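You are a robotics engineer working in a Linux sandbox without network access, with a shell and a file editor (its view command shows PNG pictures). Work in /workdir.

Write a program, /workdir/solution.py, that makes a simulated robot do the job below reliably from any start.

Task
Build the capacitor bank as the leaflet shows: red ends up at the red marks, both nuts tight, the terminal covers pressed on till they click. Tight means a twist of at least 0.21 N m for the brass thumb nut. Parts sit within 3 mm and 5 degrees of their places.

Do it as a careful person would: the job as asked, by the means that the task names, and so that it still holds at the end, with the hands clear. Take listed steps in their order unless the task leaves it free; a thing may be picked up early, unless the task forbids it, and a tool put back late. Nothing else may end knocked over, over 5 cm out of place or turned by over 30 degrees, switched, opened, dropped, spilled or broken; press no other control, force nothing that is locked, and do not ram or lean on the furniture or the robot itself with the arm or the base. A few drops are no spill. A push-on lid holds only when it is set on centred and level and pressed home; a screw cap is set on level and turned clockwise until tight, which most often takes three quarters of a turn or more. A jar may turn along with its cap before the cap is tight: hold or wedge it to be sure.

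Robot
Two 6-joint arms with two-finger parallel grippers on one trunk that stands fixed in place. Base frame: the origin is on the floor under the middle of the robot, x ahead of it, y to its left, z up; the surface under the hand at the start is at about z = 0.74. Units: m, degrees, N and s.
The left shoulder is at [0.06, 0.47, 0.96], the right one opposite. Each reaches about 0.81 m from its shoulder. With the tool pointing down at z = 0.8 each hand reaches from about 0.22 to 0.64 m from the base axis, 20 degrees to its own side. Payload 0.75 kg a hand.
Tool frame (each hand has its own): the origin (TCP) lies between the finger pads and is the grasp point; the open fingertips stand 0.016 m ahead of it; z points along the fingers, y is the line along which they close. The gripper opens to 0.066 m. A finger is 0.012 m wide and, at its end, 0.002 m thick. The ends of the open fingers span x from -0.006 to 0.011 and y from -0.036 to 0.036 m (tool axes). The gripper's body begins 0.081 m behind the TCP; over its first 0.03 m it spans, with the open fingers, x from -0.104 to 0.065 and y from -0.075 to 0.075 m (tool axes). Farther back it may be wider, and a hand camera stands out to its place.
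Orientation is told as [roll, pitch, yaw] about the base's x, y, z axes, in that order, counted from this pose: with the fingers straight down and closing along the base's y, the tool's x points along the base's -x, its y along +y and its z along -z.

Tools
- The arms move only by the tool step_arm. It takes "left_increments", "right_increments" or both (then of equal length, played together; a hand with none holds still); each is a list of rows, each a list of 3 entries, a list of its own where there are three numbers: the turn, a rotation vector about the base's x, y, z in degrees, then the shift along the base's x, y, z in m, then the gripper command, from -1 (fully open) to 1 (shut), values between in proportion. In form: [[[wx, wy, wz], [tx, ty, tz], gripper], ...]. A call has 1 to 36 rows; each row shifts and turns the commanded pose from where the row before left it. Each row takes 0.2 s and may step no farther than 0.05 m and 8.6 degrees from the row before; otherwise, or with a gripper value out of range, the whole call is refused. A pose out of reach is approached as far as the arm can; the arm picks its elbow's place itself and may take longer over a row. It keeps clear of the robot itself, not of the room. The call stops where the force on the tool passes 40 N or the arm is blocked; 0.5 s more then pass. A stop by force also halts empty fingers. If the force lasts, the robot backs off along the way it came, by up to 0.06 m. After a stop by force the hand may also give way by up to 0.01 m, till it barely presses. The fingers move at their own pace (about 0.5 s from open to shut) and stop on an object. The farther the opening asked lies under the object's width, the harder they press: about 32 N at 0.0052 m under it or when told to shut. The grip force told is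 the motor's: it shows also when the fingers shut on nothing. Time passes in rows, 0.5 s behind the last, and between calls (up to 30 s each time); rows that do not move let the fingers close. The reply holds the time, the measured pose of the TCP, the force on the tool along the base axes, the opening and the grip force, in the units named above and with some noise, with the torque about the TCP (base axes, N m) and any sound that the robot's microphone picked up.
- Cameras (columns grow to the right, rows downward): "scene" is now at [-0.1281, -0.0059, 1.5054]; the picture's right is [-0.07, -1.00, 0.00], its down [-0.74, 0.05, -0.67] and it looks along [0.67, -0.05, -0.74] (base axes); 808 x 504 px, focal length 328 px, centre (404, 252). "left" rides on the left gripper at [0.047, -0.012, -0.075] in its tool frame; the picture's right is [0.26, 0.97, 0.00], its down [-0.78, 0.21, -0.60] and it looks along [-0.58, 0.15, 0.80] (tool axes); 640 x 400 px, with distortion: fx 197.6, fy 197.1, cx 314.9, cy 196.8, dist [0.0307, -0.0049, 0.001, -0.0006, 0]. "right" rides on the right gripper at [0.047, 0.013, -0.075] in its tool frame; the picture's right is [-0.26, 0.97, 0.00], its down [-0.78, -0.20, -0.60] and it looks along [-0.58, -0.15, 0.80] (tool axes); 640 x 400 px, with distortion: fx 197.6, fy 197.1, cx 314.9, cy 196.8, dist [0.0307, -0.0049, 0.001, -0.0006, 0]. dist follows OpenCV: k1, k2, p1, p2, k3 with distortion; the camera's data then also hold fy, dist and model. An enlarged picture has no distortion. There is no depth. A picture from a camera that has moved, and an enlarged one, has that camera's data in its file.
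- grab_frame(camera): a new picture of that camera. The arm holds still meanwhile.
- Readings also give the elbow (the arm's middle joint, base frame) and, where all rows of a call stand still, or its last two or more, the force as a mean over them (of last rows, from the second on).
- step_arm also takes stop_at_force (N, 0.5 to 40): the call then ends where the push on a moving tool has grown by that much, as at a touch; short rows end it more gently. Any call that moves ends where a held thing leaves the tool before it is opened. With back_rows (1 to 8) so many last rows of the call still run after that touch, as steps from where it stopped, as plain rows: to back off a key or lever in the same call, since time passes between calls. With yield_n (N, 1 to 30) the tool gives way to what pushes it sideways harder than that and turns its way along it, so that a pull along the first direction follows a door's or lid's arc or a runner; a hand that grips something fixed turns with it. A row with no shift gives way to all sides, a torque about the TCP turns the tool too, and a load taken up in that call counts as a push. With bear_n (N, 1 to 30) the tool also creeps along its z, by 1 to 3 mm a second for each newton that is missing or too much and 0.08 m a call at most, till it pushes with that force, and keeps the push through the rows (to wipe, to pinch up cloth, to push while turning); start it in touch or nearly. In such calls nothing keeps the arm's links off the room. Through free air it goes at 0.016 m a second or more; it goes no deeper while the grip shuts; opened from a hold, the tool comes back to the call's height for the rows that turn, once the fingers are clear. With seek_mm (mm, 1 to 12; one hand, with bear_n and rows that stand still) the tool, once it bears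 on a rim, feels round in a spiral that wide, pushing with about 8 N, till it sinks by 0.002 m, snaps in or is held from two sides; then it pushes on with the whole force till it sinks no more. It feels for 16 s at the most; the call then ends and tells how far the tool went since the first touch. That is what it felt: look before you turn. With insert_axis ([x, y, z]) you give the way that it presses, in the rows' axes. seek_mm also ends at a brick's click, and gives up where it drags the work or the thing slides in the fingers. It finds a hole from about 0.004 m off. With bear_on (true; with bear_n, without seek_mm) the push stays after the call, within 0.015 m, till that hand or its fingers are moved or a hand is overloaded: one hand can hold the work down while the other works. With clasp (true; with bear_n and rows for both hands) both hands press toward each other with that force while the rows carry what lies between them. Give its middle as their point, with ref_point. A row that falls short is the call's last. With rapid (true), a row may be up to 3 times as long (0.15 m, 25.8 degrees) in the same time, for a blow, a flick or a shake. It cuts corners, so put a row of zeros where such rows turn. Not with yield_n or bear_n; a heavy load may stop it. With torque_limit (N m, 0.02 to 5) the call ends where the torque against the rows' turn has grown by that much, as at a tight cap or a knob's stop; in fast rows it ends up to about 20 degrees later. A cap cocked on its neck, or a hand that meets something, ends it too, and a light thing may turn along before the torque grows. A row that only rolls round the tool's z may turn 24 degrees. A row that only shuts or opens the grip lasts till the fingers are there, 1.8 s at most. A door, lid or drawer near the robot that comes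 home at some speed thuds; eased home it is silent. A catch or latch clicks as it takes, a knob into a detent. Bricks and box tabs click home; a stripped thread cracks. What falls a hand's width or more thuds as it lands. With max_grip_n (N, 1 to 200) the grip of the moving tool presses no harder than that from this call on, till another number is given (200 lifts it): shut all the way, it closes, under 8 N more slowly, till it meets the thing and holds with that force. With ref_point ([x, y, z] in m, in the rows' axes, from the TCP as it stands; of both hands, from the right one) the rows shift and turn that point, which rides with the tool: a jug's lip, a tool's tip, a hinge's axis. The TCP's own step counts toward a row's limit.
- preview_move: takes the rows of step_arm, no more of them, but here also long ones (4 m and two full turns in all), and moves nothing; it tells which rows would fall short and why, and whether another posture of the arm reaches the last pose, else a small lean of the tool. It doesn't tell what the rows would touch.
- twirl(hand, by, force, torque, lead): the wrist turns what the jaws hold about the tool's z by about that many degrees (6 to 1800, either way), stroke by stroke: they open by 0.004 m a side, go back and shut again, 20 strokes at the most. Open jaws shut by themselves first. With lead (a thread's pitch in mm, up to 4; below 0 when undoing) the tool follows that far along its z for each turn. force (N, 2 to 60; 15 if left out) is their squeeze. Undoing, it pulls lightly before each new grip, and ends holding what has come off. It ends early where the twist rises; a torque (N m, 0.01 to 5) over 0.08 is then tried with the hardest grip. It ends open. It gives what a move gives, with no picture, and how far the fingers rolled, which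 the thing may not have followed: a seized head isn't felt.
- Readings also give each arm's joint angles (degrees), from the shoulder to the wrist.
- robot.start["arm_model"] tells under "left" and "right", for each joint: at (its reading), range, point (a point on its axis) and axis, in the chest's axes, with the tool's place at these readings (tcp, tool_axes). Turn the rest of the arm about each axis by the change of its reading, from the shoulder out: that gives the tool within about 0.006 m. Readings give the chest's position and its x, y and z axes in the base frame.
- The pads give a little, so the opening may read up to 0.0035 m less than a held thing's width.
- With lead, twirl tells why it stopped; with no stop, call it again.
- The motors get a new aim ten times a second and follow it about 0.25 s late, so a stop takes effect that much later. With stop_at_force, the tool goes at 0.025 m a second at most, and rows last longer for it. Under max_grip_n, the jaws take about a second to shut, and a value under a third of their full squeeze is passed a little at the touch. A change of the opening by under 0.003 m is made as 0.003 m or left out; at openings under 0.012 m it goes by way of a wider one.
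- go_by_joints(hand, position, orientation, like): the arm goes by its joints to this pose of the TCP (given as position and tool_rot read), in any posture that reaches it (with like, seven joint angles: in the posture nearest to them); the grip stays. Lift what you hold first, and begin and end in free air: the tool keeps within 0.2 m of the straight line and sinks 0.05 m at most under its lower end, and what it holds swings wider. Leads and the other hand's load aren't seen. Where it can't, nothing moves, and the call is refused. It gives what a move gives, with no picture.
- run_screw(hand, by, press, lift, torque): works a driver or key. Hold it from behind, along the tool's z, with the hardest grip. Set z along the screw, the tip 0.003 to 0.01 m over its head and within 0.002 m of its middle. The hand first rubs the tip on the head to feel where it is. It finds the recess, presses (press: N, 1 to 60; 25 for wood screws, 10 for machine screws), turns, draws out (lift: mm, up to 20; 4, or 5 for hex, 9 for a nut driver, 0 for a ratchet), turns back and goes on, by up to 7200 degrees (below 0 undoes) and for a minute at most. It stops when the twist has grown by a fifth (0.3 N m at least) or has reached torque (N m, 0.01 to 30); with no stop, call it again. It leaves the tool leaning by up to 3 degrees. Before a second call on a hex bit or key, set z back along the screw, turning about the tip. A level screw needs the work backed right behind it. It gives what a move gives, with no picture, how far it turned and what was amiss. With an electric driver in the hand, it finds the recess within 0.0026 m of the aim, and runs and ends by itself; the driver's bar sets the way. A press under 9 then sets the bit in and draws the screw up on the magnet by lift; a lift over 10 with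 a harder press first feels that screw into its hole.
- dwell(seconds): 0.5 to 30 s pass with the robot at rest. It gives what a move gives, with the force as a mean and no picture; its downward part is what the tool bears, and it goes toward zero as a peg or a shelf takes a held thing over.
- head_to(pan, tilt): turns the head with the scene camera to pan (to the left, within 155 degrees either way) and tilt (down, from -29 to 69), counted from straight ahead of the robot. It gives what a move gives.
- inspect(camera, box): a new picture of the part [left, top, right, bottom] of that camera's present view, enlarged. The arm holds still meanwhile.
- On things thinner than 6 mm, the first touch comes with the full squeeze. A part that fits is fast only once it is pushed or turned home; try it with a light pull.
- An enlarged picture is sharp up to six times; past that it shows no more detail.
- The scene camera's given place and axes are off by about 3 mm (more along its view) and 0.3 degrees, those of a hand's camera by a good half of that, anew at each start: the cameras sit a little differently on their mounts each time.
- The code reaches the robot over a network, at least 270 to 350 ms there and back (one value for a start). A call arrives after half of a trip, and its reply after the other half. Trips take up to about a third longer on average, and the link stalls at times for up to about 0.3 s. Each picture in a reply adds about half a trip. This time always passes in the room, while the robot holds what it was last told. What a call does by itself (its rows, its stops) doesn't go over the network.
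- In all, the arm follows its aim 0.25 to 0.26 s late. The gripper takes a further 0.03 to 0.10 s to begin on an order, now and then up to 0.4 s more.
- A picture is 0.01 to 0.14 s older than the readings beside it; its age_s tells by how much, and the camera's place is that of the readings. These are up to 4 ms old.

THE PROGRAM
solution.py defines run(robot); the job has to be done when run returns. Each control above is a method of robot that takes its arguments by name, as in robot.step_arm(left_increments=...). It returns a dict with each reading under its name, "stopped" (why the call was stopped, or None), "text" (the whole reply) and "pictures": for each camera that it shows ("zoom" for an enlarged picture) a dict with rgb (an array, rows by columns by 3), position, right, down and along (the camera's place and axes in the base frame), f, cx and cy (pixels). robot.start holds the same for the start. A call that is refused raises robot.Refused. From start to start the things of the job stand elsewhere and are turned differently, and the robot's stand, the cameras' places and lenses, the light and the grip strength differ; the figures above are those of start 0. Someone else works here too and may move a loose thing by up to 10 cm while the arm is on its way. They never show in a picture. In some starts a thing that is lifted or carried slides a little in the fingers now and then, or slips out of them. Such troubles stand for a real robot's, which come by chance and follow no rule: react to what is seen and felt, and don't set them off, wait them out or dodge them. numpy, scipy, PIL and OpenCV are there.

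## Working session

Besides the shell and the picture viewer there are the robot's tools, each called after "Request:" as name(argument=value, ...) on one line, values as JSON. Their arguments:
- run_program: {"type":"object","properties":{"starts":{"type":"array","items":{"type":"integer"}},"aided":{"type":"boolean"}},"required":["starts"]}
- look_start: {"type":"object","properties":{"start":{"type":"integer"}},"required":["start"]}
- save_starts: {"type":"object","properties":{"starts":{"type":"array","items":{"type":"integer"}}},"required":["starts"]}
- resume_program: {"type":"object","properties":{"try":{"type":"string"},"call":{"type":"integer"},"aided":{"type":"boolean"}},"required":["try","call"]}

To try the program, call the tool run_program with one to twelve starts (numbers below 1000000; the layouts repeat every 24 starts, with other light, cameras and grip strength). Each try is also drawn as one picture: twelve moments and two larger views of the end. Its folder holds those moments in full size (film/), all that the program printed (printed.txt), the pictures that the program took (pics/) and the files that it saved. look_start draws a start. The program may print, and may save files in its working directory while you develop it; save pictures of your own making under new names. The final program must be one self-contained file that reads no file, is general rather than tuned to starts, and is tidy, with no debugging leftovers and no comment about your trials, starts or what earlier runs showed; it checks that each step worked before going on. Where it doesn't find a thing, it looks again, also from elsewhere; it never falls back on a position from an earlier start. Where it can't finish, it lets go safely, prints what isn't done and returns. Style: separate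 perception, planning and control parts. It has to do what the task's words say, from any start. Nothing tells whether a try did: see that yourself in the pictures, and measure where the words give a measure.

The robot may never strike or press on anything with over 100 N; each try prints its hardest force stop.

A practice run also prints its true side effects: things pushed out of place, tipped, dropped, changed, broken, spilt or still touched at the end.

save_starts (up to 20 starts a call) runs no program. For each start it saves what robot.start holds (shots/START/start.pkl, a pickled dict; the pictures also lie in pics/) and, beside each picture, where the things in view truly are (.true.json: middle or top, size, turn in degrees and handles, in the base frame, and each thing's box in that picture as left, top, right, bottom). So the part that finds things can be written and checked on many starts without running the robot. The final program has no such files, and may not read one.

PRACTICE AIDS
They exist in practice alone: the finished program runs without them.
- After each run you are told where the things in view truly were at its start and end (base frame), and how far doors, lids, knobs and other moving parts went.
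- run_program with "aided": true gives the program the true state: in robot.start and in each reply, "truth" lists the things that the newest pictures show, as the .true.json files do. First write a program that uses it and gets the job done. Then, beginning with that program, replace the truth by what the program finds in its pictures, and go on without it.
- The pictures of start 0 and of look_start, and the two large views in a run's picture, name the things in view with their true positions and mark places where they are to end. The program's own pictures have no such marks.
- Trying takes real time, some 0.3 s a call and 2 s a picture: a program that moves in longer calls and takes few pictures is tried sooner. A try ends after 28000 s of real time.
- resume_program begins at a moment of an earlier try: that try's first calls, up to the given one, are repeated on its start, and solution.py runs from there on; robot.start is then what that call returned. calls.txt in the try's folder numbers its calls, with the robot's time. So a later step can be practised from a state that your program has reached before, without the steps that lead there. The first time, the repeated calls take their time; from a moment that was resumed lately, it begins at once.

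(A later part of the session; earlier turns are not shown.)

View /workdir/runs/003_start0/pics/009_right.png

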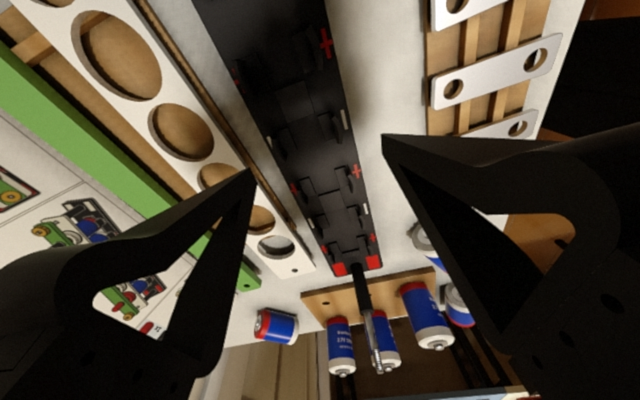

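View /workdir/runs/003_start0/pics/010_zoom.png

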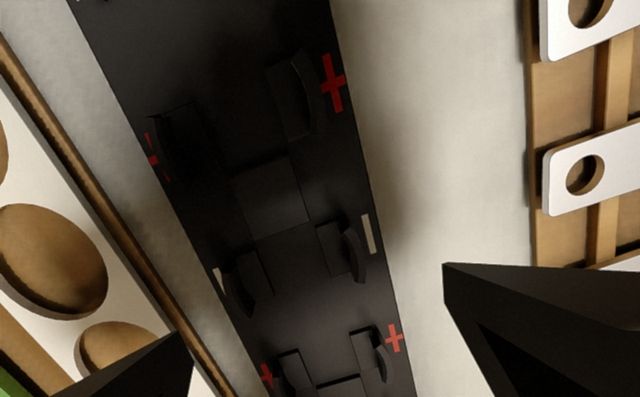

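View /workdir/runs/003_start0/pics/038_right.png

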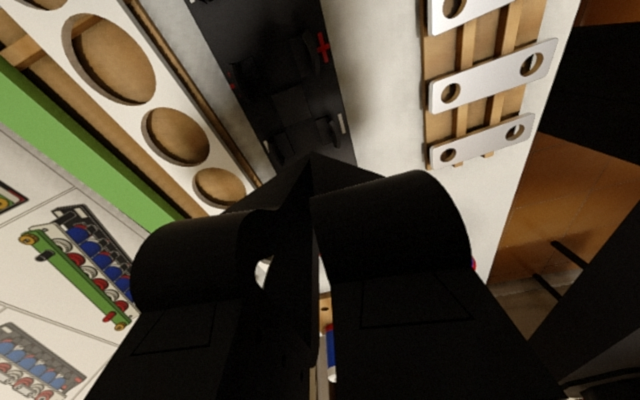

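View /workdir/runs/003_start0/film/11_38s.png

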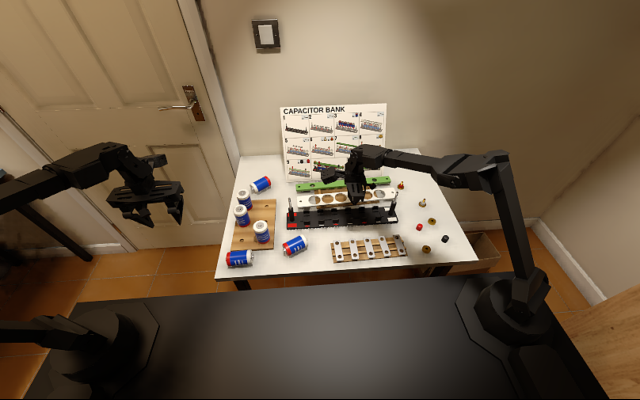

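```bash
cd /workdir; cat > dev/kin.py <<'EOF'
import numpy as np
from scipy.spatial.transform import Rotation as Rot
R0=np.diag([-1.,1,-1])
def rx(a): c,s=np.cos(a),np.sin(a); return np.array([[1,0,0],[0,c,-s],[0,s,c]])
def ry(a): c,s=np.cos(a),np.sin(a); return np.array([[c,0,s],[0,1,0],[-s,0,c]])
def rz(a): c,s=np.cos(a),np.sin(a); return np.array([[c,-s,0],[s,c,0],[0,0,1]])
def rot(r,h): return Rot.from_euler('xyz',r[h+'_tool_rot'],degrees=True).as_matrix()@R0
def E(*a): return Rot.from_euler('xyz',a,degrees=True).as_matrix()@R0
TOOL=np.array([[0,0,1.],[0,1,0],[-1,0,0]])  # columns: tool axes in the link frame
class Kin:
    def __init__(s,h):
        s.sg=-1 if h=='left' else 1
        s.S=np.array([0.0602,-0.47*s.sg,0.9599]); s.a=0.0596; s.b=0.3; s.f=0.3; s.w=0.1998
    def fk(s,q,full=False):
        g=s.sg
        R1=rz(g*q[0]); R2=R1@ry(q[1]); el=s.S+R2@[s.a,0,s.b]
        R3=R2@ry(q[2]-np.pi/2); W=el+R3@[s.f,0,0]
        R4=R3@rx(g*q[3]); R5=R4@ry(q[4]); R6=R5@rx(g*q[5])
        p=W+R6@[s.w,0,0]; R=R6@TOOL
        if not full: return p,R
        ax=np.array([[0,0,g],R1[:,1],R1[:,1],g*R3[:,0],R4[:,1],g*R5[:,0]]); pt=np.array([s.S,s.S,el,W,W,W])
        J=np.vstack([np.cross(ax,p-pt).T,ax.T])
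        return p,R,J,el,W
    def ik(s,p,R,q):
        q=np.array(q,float)
        for i in range(50):
            p0,Rr,J,_,_=s.fk(q,True)
            e=np.r_[p-p0,Rot.from_matrix(R@Rr.T).as_rotvec()]
            if np.abs(e).max()<1e-7: break
            d=np.linalg.solve(J.T@J+1e-6*np.eye(6),J.T@e); q+=d*min(1,0.3/np.abs(d).max())
        return q
def qread(r,h): return np.radians(np.array(r[h+'_joint angles'])[[0,1,3,4,5,6]])
EOF
python3 - <<'EOF'
import sys; sys.path.insert(0,'/workdir/dev')
from kin import *
import pickle
for st in range(0,20,3):
    d=pickle.load(open(f'/workdir/shots/{st}/start.pkl','rb'))
    for h in ('left','right'):
        k=Kin(h); m=d['arm_model'][h]
        q=np.radians(np.array(m['at'])[[0,1,3,4,5,6]])
        p,R,J,el,W=k.fk(q,True)
        c=np.array(d['chest position'])
        print(st,h,np.round((p-c-m['tcp'])*1e3,1),np.round((el-c-m['point'][3])*1e3,1),np.round((W-c-m['point'][5])*1e3,1),np.round(Rot.from_matrix(R@np.array(m['tool_axes'])).as_rotvec(degrees=True),2),c, np.round((p-d[h+'_position'])*1e3,1))
EOF
```

```text
0 left [-0.   0.  -0.1] [ 0. -0.  0.] [ 0. -0. -0.] [ 0.01  0.04 -0.04] [ 2.000e-04 -0.000e+00  9.599e-01] [ 0.2  0.  -0.3]
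0 right [-0.1  0.  -0. ] [ 0.1  0.  -0. ] [0.  0.  0.1] [-0.    0.05  0.05] [ 2.000e-04 -0.000e+00  9.599e-01] [ 0.  -0.1 -0.1]
3 left [ 0.2 -0.1 -0. ] [ 0.3 -0.1 -0.1] [ 0.2 -0.1  0.1] [-0.01  0.05 -0.04] [0.000e+00 1.000e-04 9.599e-01] [ 0.1 -0.1 -0.1]
3 right [ 0.1 -0.  -0. ] [ 0.3 -0.1  0. ] [ 0.2 -0.1 -0. ] [0.   0.05 0.04] [0.000e+00 1.000e-04 9.599e-01] [ 0.2 -0.  -0.1]
6 left [ 0.2 -0.2 -0.1] [ 0.2 -0.3  0. ] [ 0.2 -0.3 -0.1] [ 0.    0.05 -0.04] [-0.000e+00  2.000e-04  9.599e-01] [ 0.2  0.  -0.3]
6 right [ 0.2 -0.2 -0. ] [ 0.2 -0.1 -0. ] [ 0.2 -0.1 -0. ] [0.   0.04 0.04] [-0.000e+00  2.000e-04  9.599e-01] [-0.1 -0.3 -0.1]
9 left [ 0.2  0.1 -0.3] [ 0.3  0.2 -0.3] [ 0.2  0.2 -0.3] [-0.    0.04 -0.05] [-1.000e-04 -2.000e-04  9.602e-01] [ 0.2 -0.1 -0.2]
9 right [ 0.2  0.2 -0.4] [ 0.3  0.2 -0.3] [ 0.3  0.2 -0.3] [-0.01  0.05  0.05] [-1.000e-04 -2.000e-04  9.602e-01] [ 0.4 -0.1 -0.2]
12 left [-0.   0.1 -0.2] [ 0.   0.  -0.2] [-0.1  0.  -0.2] [-0.01  0.04 -0.05] [ 2.000e-04 -1.000e-04  9.601e-01] [ 0.2  0.1 -0.1]
12 right [ 0.   0.1 -0.2] [-0.   0.1 -0.2] [ 0.   0.1 -0.2] [0.   0.04 0.05] [ 2.000e-04 -1.000e-04  9.601e-01] [ 0.4 -0.1 -0.1]
15 left [ 0.  -0.  -0.3] [ 0.1  0.  -0.3] [ 0.1  0.1 -0.3] [-0.01  0.04 -0.05] [ 1.000e-04 -1.000e-04  9.602e-01] [ 0.  -0.  -0.2]
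15 right [ 0.   0.2 -0.4] [ 0.1  0.2 -0.3] [ 0.1  0.1 -0.3] [0.01 0.04 0.04] [ 1.000e-04 -1.000e-04  9.602e-01] [-0.1 -0.  -0.1]
18 left [ 0.3 -0.  -0.1] [ 0.5  0.  -0.1] [ 0.5 -0.1 -0.1] [ 0.01  0.05 -0.04] [-2.000e-04  0.000e+00  9.599e-01] [ 0.1  0.1 -0.1]
18 right [ 0.4 -0.  -0. ] [0.4 0.  0. ] [0.4 0.1 0.1] [0.01 0.04 0.04] [-2.000e-04  0.000e+00  9.599e-01] [ 0.1 -0.   0.1]
```

```bash
cd /workdir; sed -i 's/0.0602,-0.47\*s.sg,0.9599/0.06,-0.47*s.sg,0.96/' dev/kin.py; cat > dev/exp1.py <<'EOF'
import pickle, time
LOG=[]
def run(robot):
    s=robot.start
    H=('left','right'); K={h:Kin(h) for h in H}
    cmd={h:[np.array(s[h+'_position']),rot(s,h)] for h in H}
    qc={h:K[h].ik(*cmd[h],qread(s,h)) for h in H}
    def goq(qs,tag,n=None,hold=0):
        inc={}
        if n is None:
            n=1
            for h in H:
                p,R=K[h].fk(qs[h]); n=max(n,np.linalg.norm(p-cmd[h][0])/0.025,Rot.from_matrix(R@cmd[h][1].T).magnitude()/np.radians(6))
            n=int(np.ceil(n))
        for h in H:
            p,R=K[h].fk(qs[h])
            dp=p-cmd[h][0]; dr=Rot.from_matrix(R@cmd[h][1].T).as_rotvec(degrees=True)
            inc[h+'_increments']=[[list(dr/n),list(dp/n),-1]]*n+[[[0,0,0],[0,0,0],-1]]*hold
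            cmd[h]=[p,R]; qc[h]=qs[h].copy()
        r=robot.step_arm(**inc); r.pop('pictures',None)
        if r['stopped']: print(r['text'])
        LOG.append((tag,{h:qs[h].copy() for h in H},r))
    for pose in [dict(left=([0.45,0.22,0.95],E(0,0,0)),right=([0.47,-0.18,0.93],E(0,0,90))),dict(left=([0.30,0.28,0.92],E(0,0,-40)),right=([0.36,-0.4,0.85],E(0,0,0)))]:
        q0={h:K[h].ik(*pose[h],qc[h]) for h in H}
        goq(q0,'go')
        for j in range(6):
            for a in list(np.arange(0.3,2.5,0.3))+list(np.arange(2.1,-2.5,-0.3))+list(np.arange(-2.1,0.1,0.3)):
                goq({h:q0[h]+np.radians(a)*np.eye(6)[j] for h in H},f'j{j}')
    rng=np.random.default_rng(0)
    for i in range(25):
        pose=dict(left=([rng.uniform(0.3,0.48),rng.uniform(0.12,0.3),rng.uniform(0.93,1.0)],E(rng.uniform(-20,0),rng.uniform(-20,0),rng.uniform(-80,30))),
                  right=([rng.uniform(0.33,0.48),rng.uniform(-0.45,-0.17),rng.uniform(0.92,1.0)],E(rng.uniform(0,20),rng.uniform(-20,0),rng.uniform(-30,90))))
        q0={h:K[h].ik(*pose[h],qc[h]) for h in H}
        goq(q0,'far'); goq(q0,'stay'); goq(q0,'stay',hold=8)
    pickle.dump(LOG,open('log.pkl','wb'))
EOF
cat dev/kin.py dev/exp1.py > solution.py
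```

```text
(no output)
```

Request:
run_program(starts=[0,1])

```text
start 0: the program ran to its end; ended at 585 s after 461 calls; force stops 0; side effects: none; picture: runs/004_start0/film.png
truly, at the start (base frame, m): capacitor cell middle [0.32, 0.221, 0.763], turned 1.0 degrees; capacitor cell middle [0.471, 0.228, 0.792], turned 74.0 degrees; capacitor cell middle [0.355, 0.043, 0.763], turned -65.0 degrees; capacitor cell middle [0.395, 0.152, 0.792], turned 102.0 degrees; capacitor cell middle [0.657, 0.183, 0.763], turned -54.0 degrees; capacitor cell middle [0.547, 0.228, 0.792], turned 130.0 degrees; link bar middle [0.329, -0.099, 0.756], turned 3.0 degrees; link bar middle [0.331, -0.151, 0.756], turned 0.0 degrees; link bar middle [0.332, -0.203, 0.756], turned 2.0 degrees; link bar middle [0.334, -0.255, 0.756], turned 4.0 degrees; link bar middle [0.336, -0.307, 0.756], turned 1.0 degrees; cell spacer middle [0.564, -0.163, 0.759], turned -87.0 degrees; clamp bar middle [0.641, -0.159, 0.761], turned -87.0 degrees; red terminal middle [0.621, -0.399, 0.756], turned -8.0 degrees; white terminal middle [0.519, -0.456, 0.756], turned -137.0 degrees; red terminal cover middle [0.406, -0.404, 0.751], turned -105.0 degrees
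truly, at the end (base frame, m): capacitor cell middle [0.32, 0.221, 0.763], turned 1.0 degrees; capacitor cell middle [0.471, 0.228, 0.792], turned 74.0 degrees; capacitor cell middle [0.355, 0.043, 0.763], turned -65.0 degrees; capacitor cell middle [0.395, 0.152, 0.792], turned 102.0 degrees; capacitor cell middle [0.657, 0.183, 0.763], turned -54.0 degrees; capacitor cell middle [0.547, 0.228, 0.792], turned 130.0 degrees; link bar middle [0.329, -0.099, 0.756], turned 3.0 degrees; link bar middle [0.331, -0.151, 0.756], turned 0.0 degrees; link bar middle [0.332, -0.203, 0.756], turned 2.0 degrees; link bar middle [0.334, -0.255, 0.756], turned 4.0 degrees; link bar middle [0.336, -0.307, 0.756], turned 1.0 degrees; cell spacer middle [0.564, -0.163, 0.759], turned -87.0 degrees; clamp bar middle [0.641, -0.159, 0.761], turned -87.0 degrees; red terminal middle [0.621, -0.399, 0.756], turned -8.0 degrees; white terminal middle [0.519, -0.456, 0.756], turned -137.0 degrees; red terminal cover middle [0.406, -0.404, 0.751], turned -105.0 degrees

start 1: the program ran to its end; ended at 609 s after 461 calls; force stops 0; side effects: none; picture: runs/004_start1/film.png
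truly, at the start (base frame, m): capacitor cell middle [0.312, 0.274, 0.763], turned 149.0 degrees; capacitor cell middle [0.471, 0.228, 0.792], turned 74.0 degrees; capacitor cell middle [0.384, 0.044, 0.763], turned 109.0 degrees; capacitor cell middle [0.395, 0.152, 0.792], turned 102.0 degrees; capacitor cell middle [0.678, 0.145, 0.763], turned -29.0 degrees; capacitor cell middle [0.547, 0.228, 0.792], turned 130.0 degrees; link bar middle [0.329, -0.117, 0.756], turned 5.0 degrees; link bar middle [0.333, -0.168, 0.756], turned 2.0 degrees; link bar middle [0.337, -0.22, 0.756], turned 4.0 degrees; link bar middle [0.341, -0.272, 0.756], turned 6.0 degrees; link bar middle [0.344, -0.324, 0.756], turned 3.0 degrees; cell spacer middle [0.565, -0.13, 0.759], turned -93.0 degrees; clamp bar middle [0.642, -0.134, 0.761], turned -93.0 degrees; red terminal middle [0.665, -0.42, 0.756], turned -38.0 degrees; white terminal middle [0.575, -0.433, 0.756], turned 63.0 degrees; red terminal cover middle [0.505, -0.394, 0.751], turned 80.0 degrees
truly, at the end (base frame, m): capacitor cell middle [0.312, 0.274, 0.763], turned 149.0 degrees; capacitor cell middle [0.471, 0.228, 0.792], turned 74.0 degrees; capacitor cell middle [0.384, 0.044, 0.763], turned 109.0 degrees; capacitor cell middle [0.395, 0.152, 0.792], turned 102.0 degrees; capacitor cell middle [0.678, 0.145, 0.763], turned -29.0 degrees; capacitor cell middle [0.547, 0.228, 0.792], turned 130.0 degrees; link bar middle [0.329, -0.117, 0.756], turned 5.0 degrees; link bar middle [0.333, -0.168, 0.756], turned 2.0 degrees; link bar middle [0.337, -0.22, 0.756], turned 4.0 degrees; link bar middle [0.341, -0.272, 0.756], turned 6.0 degrees; link bar middle [0.344, -0.324, 0.756], turned 3.0 degrees;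 cell spacer middle [0.565, -0.13, 0.759], turned -93.0 degrees; clamp bar middle [0.642, -0.134, 0.761], turned -93.0 degrees; white terminal middle [0.575, -0.433, 0.756], turned 63.0 degrees; red terminal cover middle [0.505, -0.394, 0.751], turned 80.0 degrees; brass thumb nut middle [0.427, -0.432, 0.746], turned -71.0 degrees
```

```bash
cd /workdir; ls runs
```

```text
002_start0
003_start0
004_start0
004_start1
```

```bash
cd /workdir; cat > dev/plot.py <<'EOF'
import numpy as np, cv2
COL=[(200,0,0),(0,0,220),(0,150,0),(200,0,200),(0,150,200),(80,80,80)]
def panel(series,title='',w=420,h=260,line=True):
    im=np.full((h,w,3),255,np.uint8)
    X=np.concatenate([np.ravel(s[0]) for s in series]); Y=np.concatenate([np.ravel(s[1]) for s in series])
    x0,x1,y0,y1=X.min(),X.max()+1e-9,Y.min(),Y.max()+1e-9
    f=lambda x,y:(int(45+(x-x0)/(x1-x0)*(w-55)),int(h-20-(y-y0)/(y1-y0)*(h-42)))
    for t in np.linspace(0,1,5):
        y=y0+t*(y1-y0); cv2.line(im,f(x0,y),f(x1,y),(225,225,225)); cv2.putText(im,'%.3g'%y,(0,f(x0,y)[1]+4),0,0.35,(0,0,0))
        x=x0+t*(x1-x0); cv2.putText(im,'%.3g'%x,(f(x,y0)[0]-20,h-4),0,0.35,(0,0,0))
    if y0<0<y1: cv2.line(im,f(x0,0),f(x1,0),(120,120,120))
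    for i,(x,y) in enumerate(series):
        P=[f(a,b) for a,b in zip(x,y)]
        for p in P: cv2.circle(im,p,2,COL[i%6],-1)
        if line: cv2.polylines(im,[np.array(P)],False,COL[i%6])
    cv2.putText(im,title,(50,14),0,0.45,(0,0,0))
    return im
def grid(ims,n,path=None):
    ims=list(ims)
    while len(ims)%n: ims.append(np.zeros_like(ims[0]))
    g=np.vstack([np.hstack(ims[i:i+n]) for i in range(0,len(ims),n)])
    if path: cv2.imwrite(path,g)
    return g
EOF
cat > dev/an1.py <<'EOF'
import sys; sys.path.insert(0,'/workdir/dev')
from kin import *; from plot import *
import pickle
ims=[]
for j in range(6):
  for h in ('left','right'):
    S=[];T=[]
    for st in (0,1):
        L=pickle.load(open(f'/workdir/runs/004_start{st}/log.pkl','rb')); k=Kin(h)
        D=[(q[h][j],k.ik(np.array(r[h+'_position']),rot(r,h),q[h]),r,q[h]) for t,q,r in L if t==f'j{j}']
        for part in (D[:32],D[32:]):
            qc=np.degrees([d[0] for d in part]); q=np.degrees([d[1][j] for d in part]); c=qc[-1]
            S.append((qc-c,q-c))
            tau=[(k.fk(d[1],True)[2].T@np.r_[d[2][h+'_force'],d[2][h+'_ft_torque']])[j] for d in part]
            T.append((qc-q,tau))
    ims.append(panel(S,f'{h} j{j} q vs cmd',w=330,h=240)); ims.append(panel(T,f'{h} j{j} tau vs e',w=330,h=240,line=False))
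grid(ims,4,'/workdir/dev/a.png')
EOF
python3 dev/an1.py
```

```text
(no output)
```

View /workdir/dev/a.png

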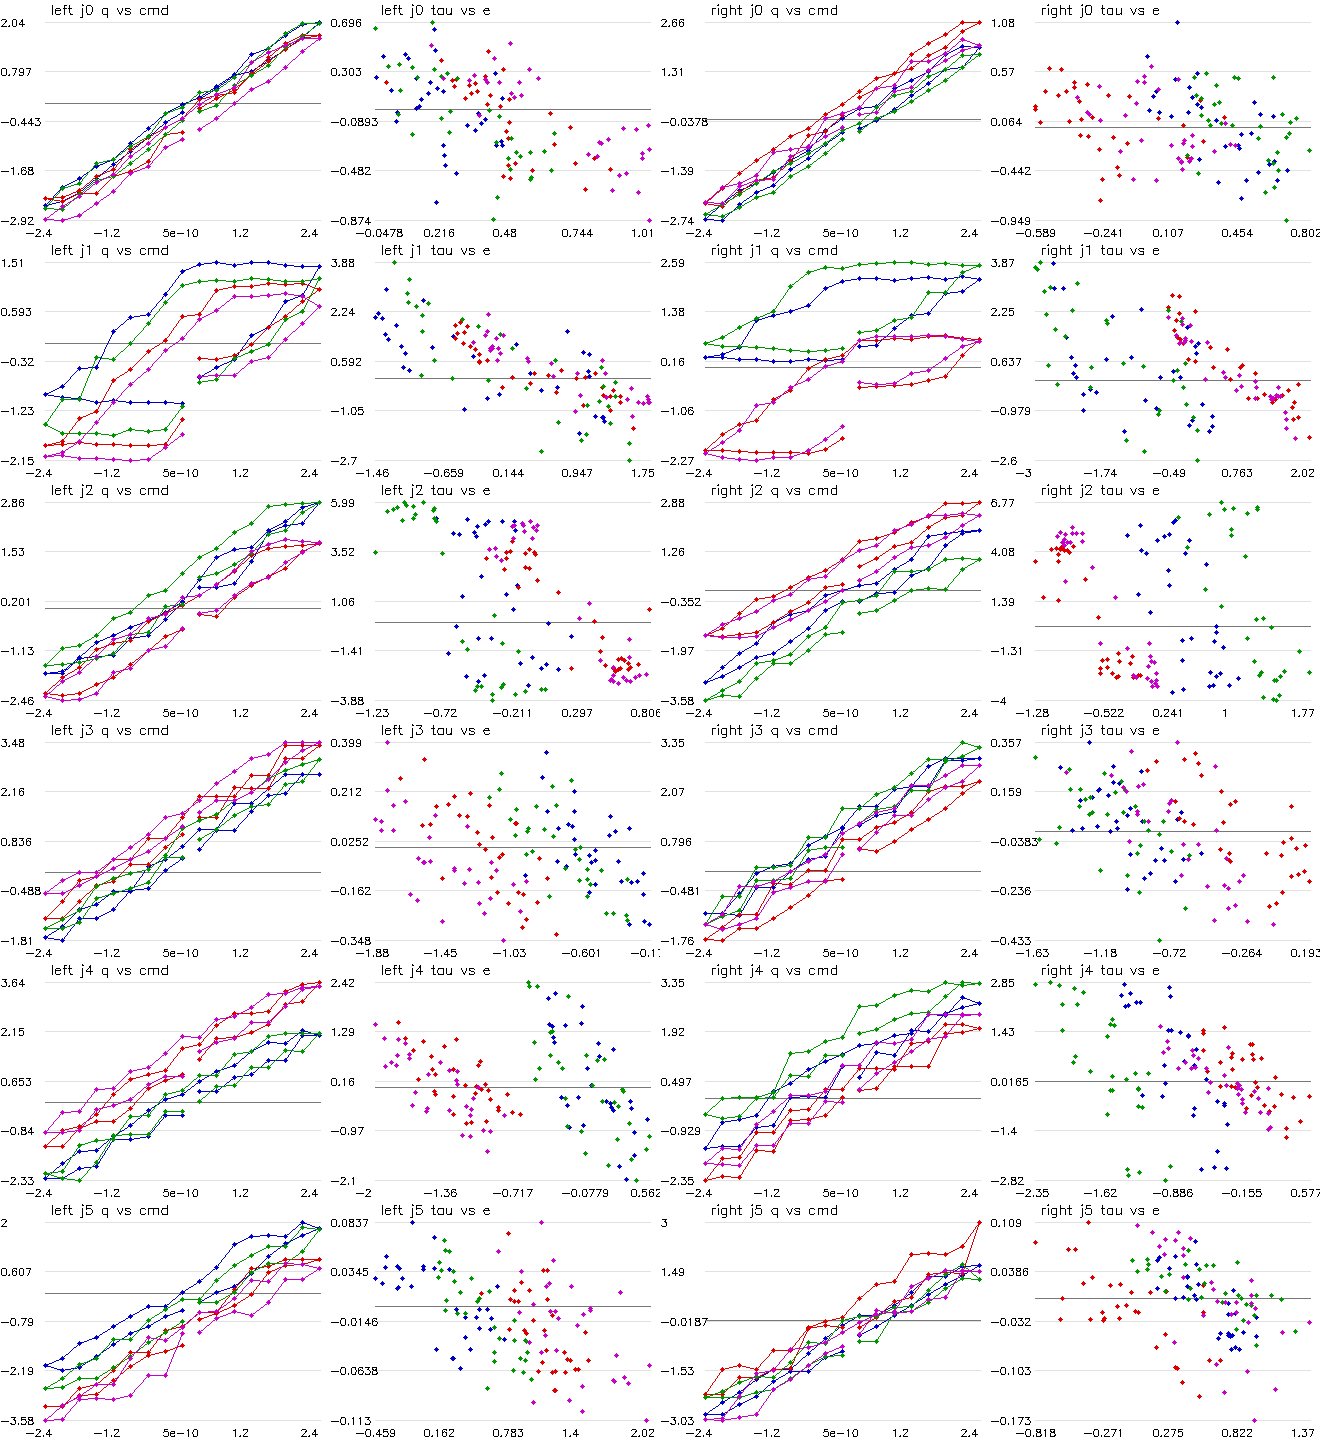

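```bash
cd /workdir; cat > dev/an2.py <<'EOF'
import sys; sys.path.insert(0,'/workdir/dev')
from kin import *; from plot import *
import pickle
ims=[]
L=pickle.load(open(f'/workdir/runs/004_start0/log.pkl','rb')); h='right'; k=Kin(h)
Q=np.array([k.ik(np.array(r[h+'_position']),rot(r,h),q[h]) for t,q,r in L]); C=np.array([q[h] for t,q,r in L])
Qr=np.array([qread(r,h) for t,q,r in L])
tau=np.array([k.fk(Q[i],True)[2].T@np.r_[L[i][2][h+'_force'],L[i][2][h+'_ft_torque']] for i in range(len(L))])
n=np.arange(len(L))
for j in range(6):
    ims.append(panel([(n,np.degrees(Q-C)[:,j]),(n,np.degrees(Qr-Q)[:,j])],f'j{j} q-cmd',w=900,h=230))
    ims.append(panel([(n,tau[:,j])],f'j{j} tau',w=900,h=230))
grid(ims,2,'/workdir/dev/a.png')
np.set_printoptions(precision=2,suppress=True,linewidth=200)
for i in range(386,420): print(L[i][0],np.degrees(Q-C)[i],tau[i],np.sign(C[i]-C[i-1]), (np.array(L[i][2][h+'_position'])-k.fk(C[i])[0])*1e3)
EOF
python3 dev/an2.py
```

```text
far [ 0.23 -0.29  0.3  -1.02  0.19  0.92] [-0.14  1.44  4.92 -0.27  2.59  0.01] [ 1. -1. -1.  1.  1.  1.] [-1.6  -2.06 -0.19]
stay [ 0.25 -0.28  0.24 -0.97  0.17  1.23] [-0.15  0.92  4.08 -0.34  2.36 -0.07] [0. 0. 0. 0. 0. 0.] [-1.4  -1.66  0.11]
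stay [ 0.33 -0.25  0.06 -1.11  0.25  1.38] [ 0.08  0.07  2.74 -0.23  1.8  -0.1 ] [0. 0. 0. 0. 0. 0.] [-1.   -1.16  0.81]
far [-0.29  0.58 -0.01  1.14  0.43 -0.57] [ 0.1  -0.25 -4.59  0.42 -2.74  0.04] [-1. -1.  1. -1.  1. -1.] [-2.06  1.05 -3.17]
stay [-0.3   0.45  0.15  1.15  0.41 -0.69] [ 0.13 -0.04 -4.26  0.39 -2.49  0.05] [0. 0. 0. 0. 0. 0.] [-2.76  0.75 -3.17]
stay [-0.28  0.43  0.19  1.08  0.46 -0.52] [ 0.04  0.27 -3.41  0.34 -2.11  0.07] [0. 0. 0. 0. 0. 0.] [-3.16  0.55 -3.27]
far [ 0.17 -1.39  1.58  0.16 -0.26 -0.26] [ 0.91  0.89  4.38 -0.32  2.72 -0.08] [-1.  1. -1.  1. -1.  1.] [-7.57 -0.2   1.19]
stay [ 0.13 -1.38  1.56  0.28 -0.35 -0.3 ] [ 0.99  0.76  4.2  -0.27  2.66 -0.09] [0. 0. 0. 0. 0. 0.] [-7.07 -0.1   1.39]
stay [ 0.08 -1.28  1.41  0.28 -0.38 -0.36] [ 0.75  0.15  2.89 -0.24  2.02 -0.13] [0. 0. 0. 0. 0. 0.] [-6.07 -0.2   1.59]
far [-0.28 -0.68  0.85  0.72  0.04  0.05] [ 1.04  0.92  4.46 -0.66  2.24  0.02] [-1.  1. -1.  1.  1. -1.] [-3.75 -0.02  1.17]
stay [-0.25 -0.67  0.76  0.64  0.07  0.06] [ 1.12  0.68  4.26 -0.63  2.24 -0.04] [0. 0. 0. 0. 0. 0.] [-3.45 -0.02  1.47]
stay [-0.24 -0.62  0.61  0.7   0.1   0.05] [ 0.92  0.02  2.87 -0.33  1.7  -0.03] [0. 0. 0. 0. 0. 0.] [-2.75  0.28  1.97]
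far [-0.16  0.62 -0.54  0.15  0.55 -0.15] [-0.88 -0.19 -4.29 -0.1  -2.29  0.01] [ 1. -1.  1. -1. -1.  1.] [ 1.18 -0.18 -0.93]
stay [-0.14  0.55 -0.43  0.09  0.43 -0.12] [-0.56 -0.01 -3.67 -0.   -1.99  0.01] [0. 0. 0. 0. 0. 0.] [ 0.98 -0.28 -1.03]
stay [-0.04  0.54 -0.38 -0.08  0.41  0.08] [-0.27  0.23 -3.2   0.09 -1.8  -0.01] [0. 0. 0. 0. 0. 0.] [ 0.68 -0.18 -1.33]
far [-0.74 -0.64  0.98  1.3  -0.02 -0.46] [ 0.25  1.24  5.19 -0.11  2.77  0.09] [ 1.  1. -1. -1.  1. -1.] [-2.63 -3.69 -0.01]
stay [-0.7  -0.43  0.63  1.3   0.13 -0.5 ] [ 0.17  0.76  4.34 -0.09  2.45  0.07] [0. 0. 0. 0. 0. 0.] [-1.83 -2.69  0.29]
stay [-0.71 -0.4   0.52  1.37  0.14 -0.53] [-0.28  0.77  3.6  -0.28  1.92  0.06] [0. 0. 0. 0. 0. 0.] [-1.53 -2.19  0.69]
far [-0.28 -0.23  0.55  0.68  0.22  0.  ] [ 0.73  1.59  5.1  -0.49  2.79  0.01] [-1.  1. -1.  1.  1. -1.] [-2.84 -0.51 -0.42]
stay [-0.35 -0.1   0.31  0.73  0.42 -0.05] [ 1.5   1.38  4.59 -0.05  2.56  0.  ] [0. 0. 0. 0. 0. 0.] [-2.34 -0.71 -0.12]
stay [-0.38 -0.07  0.22  0.81  0.43 -0.09] [ 0.96  0.62  3.6  -0.15  2.22  0.  ] [0. 0. 0. 0. 0. 0.] [-1.94 -0.61  0.18]
far [-0.54 -0.25  1.08  0.98 -0.27  0.07] [ 0.34  2.39  6.27 -0.36  4.59  0.05] [ 1.  1. -1. -1.  1.  1.] [-1.51 -2.52 -2.08]
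stay [-0.48 -0.21  1.03  0.97 -0.26  0.04] [ 0.74  2.04  5.6  -0.2   4.16  0.02] [0. 0. 0. 0. 0. 0.] [-1.71 -2.02 -2.28]
stay [-0.47 -0.13  0.87  0.97 -0.18  0.06] [ 0.48  1.42  4.43 -0.15  3.42  0.02] [0. 0. 0. 0. 0. 0.] [-1.51 -1.82 -2.18]
far [-0.13  2.15 -0.35  0.61  0.7   0.2 ] [-1.06 -0.49 -5.74  0.23 -4.21  0.01] [-1. -1.  1.  1. -1. -1.] [ -1.88   0.21 -15.39]
stay [-0.15  1.98 -0.06  0.65  0.41  0.21] [-1.23 -0.46 -5.32  0.14 -3.86  0.01] [0. 0. 0. 0. 0. 0.] [ -2.08   0.01 -15.49]
stay [-0.15  1.91  0.    0.65  0.43  0.21] [-0.92  0.12 -4.31  0.09 -3.36 -0.01] [0. 0. 0. 0. 0. 0.] [ -2.28  -0.19 -15.19]
far [ 0.49  1.35  0.48 -0.25 -0.76  0.31] [ 0.19 -0.18 -5.05  0.08 -3.81 -0.03] [-1. -1.  1. -1. -1.  1.] [  0.01   3.03 -12.23]
stay [ 0.47  1.36  0.43 -0.47 -0.64  0.44] [-0.08  0.44 -3.91 -0.02 -3.23  0.01] [0. 0. 0. 0. 0. 0.] [  0.21   2.13 -12.03]
stay [ 0.47  1.27  0.53 -0.47 -0.66  0.44] [-0.28  0.24 -3.23 -0.11 -2.65 -0.02] [0. 0. 0. 0. 0. 0.] [ -0.19   1.93 -11.93]
far [-0.14 -0.61  0.08  0.51 -0.02 -0.07] [ 0.54 -2.46 -2.48  0.33 -0.3  -0.06] [-1.  1.  1.  1. -1. -1.] [0.08 0.56 4.24]
stay [-0.17 -0.58  0.14  0.52 -0.11 -0.12] [ 0.23 -2.22 -1.82  0.19  0.02 -0.02] [0. 0. 0. 0. 0. 0.] [0.08 0.36 3.74]
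stay [-0.2  -0.44  0.16  0.57 -0.13 -0.19] [ 0.67 -2.14 -1.37  0.36  0.28 -0.02] [0. 0. 0. 0. 0. 0.] [-0.02  0.26  2.64]
far [ 0.06  0.07  1.39 -0.09 -0.85  0.11] [-0.11  2.19  3.84 -0.31  1.5   0.01] [ 1. -1. -1.  1.  1.  1.] [-3.86 -0.93 -7.81]
```

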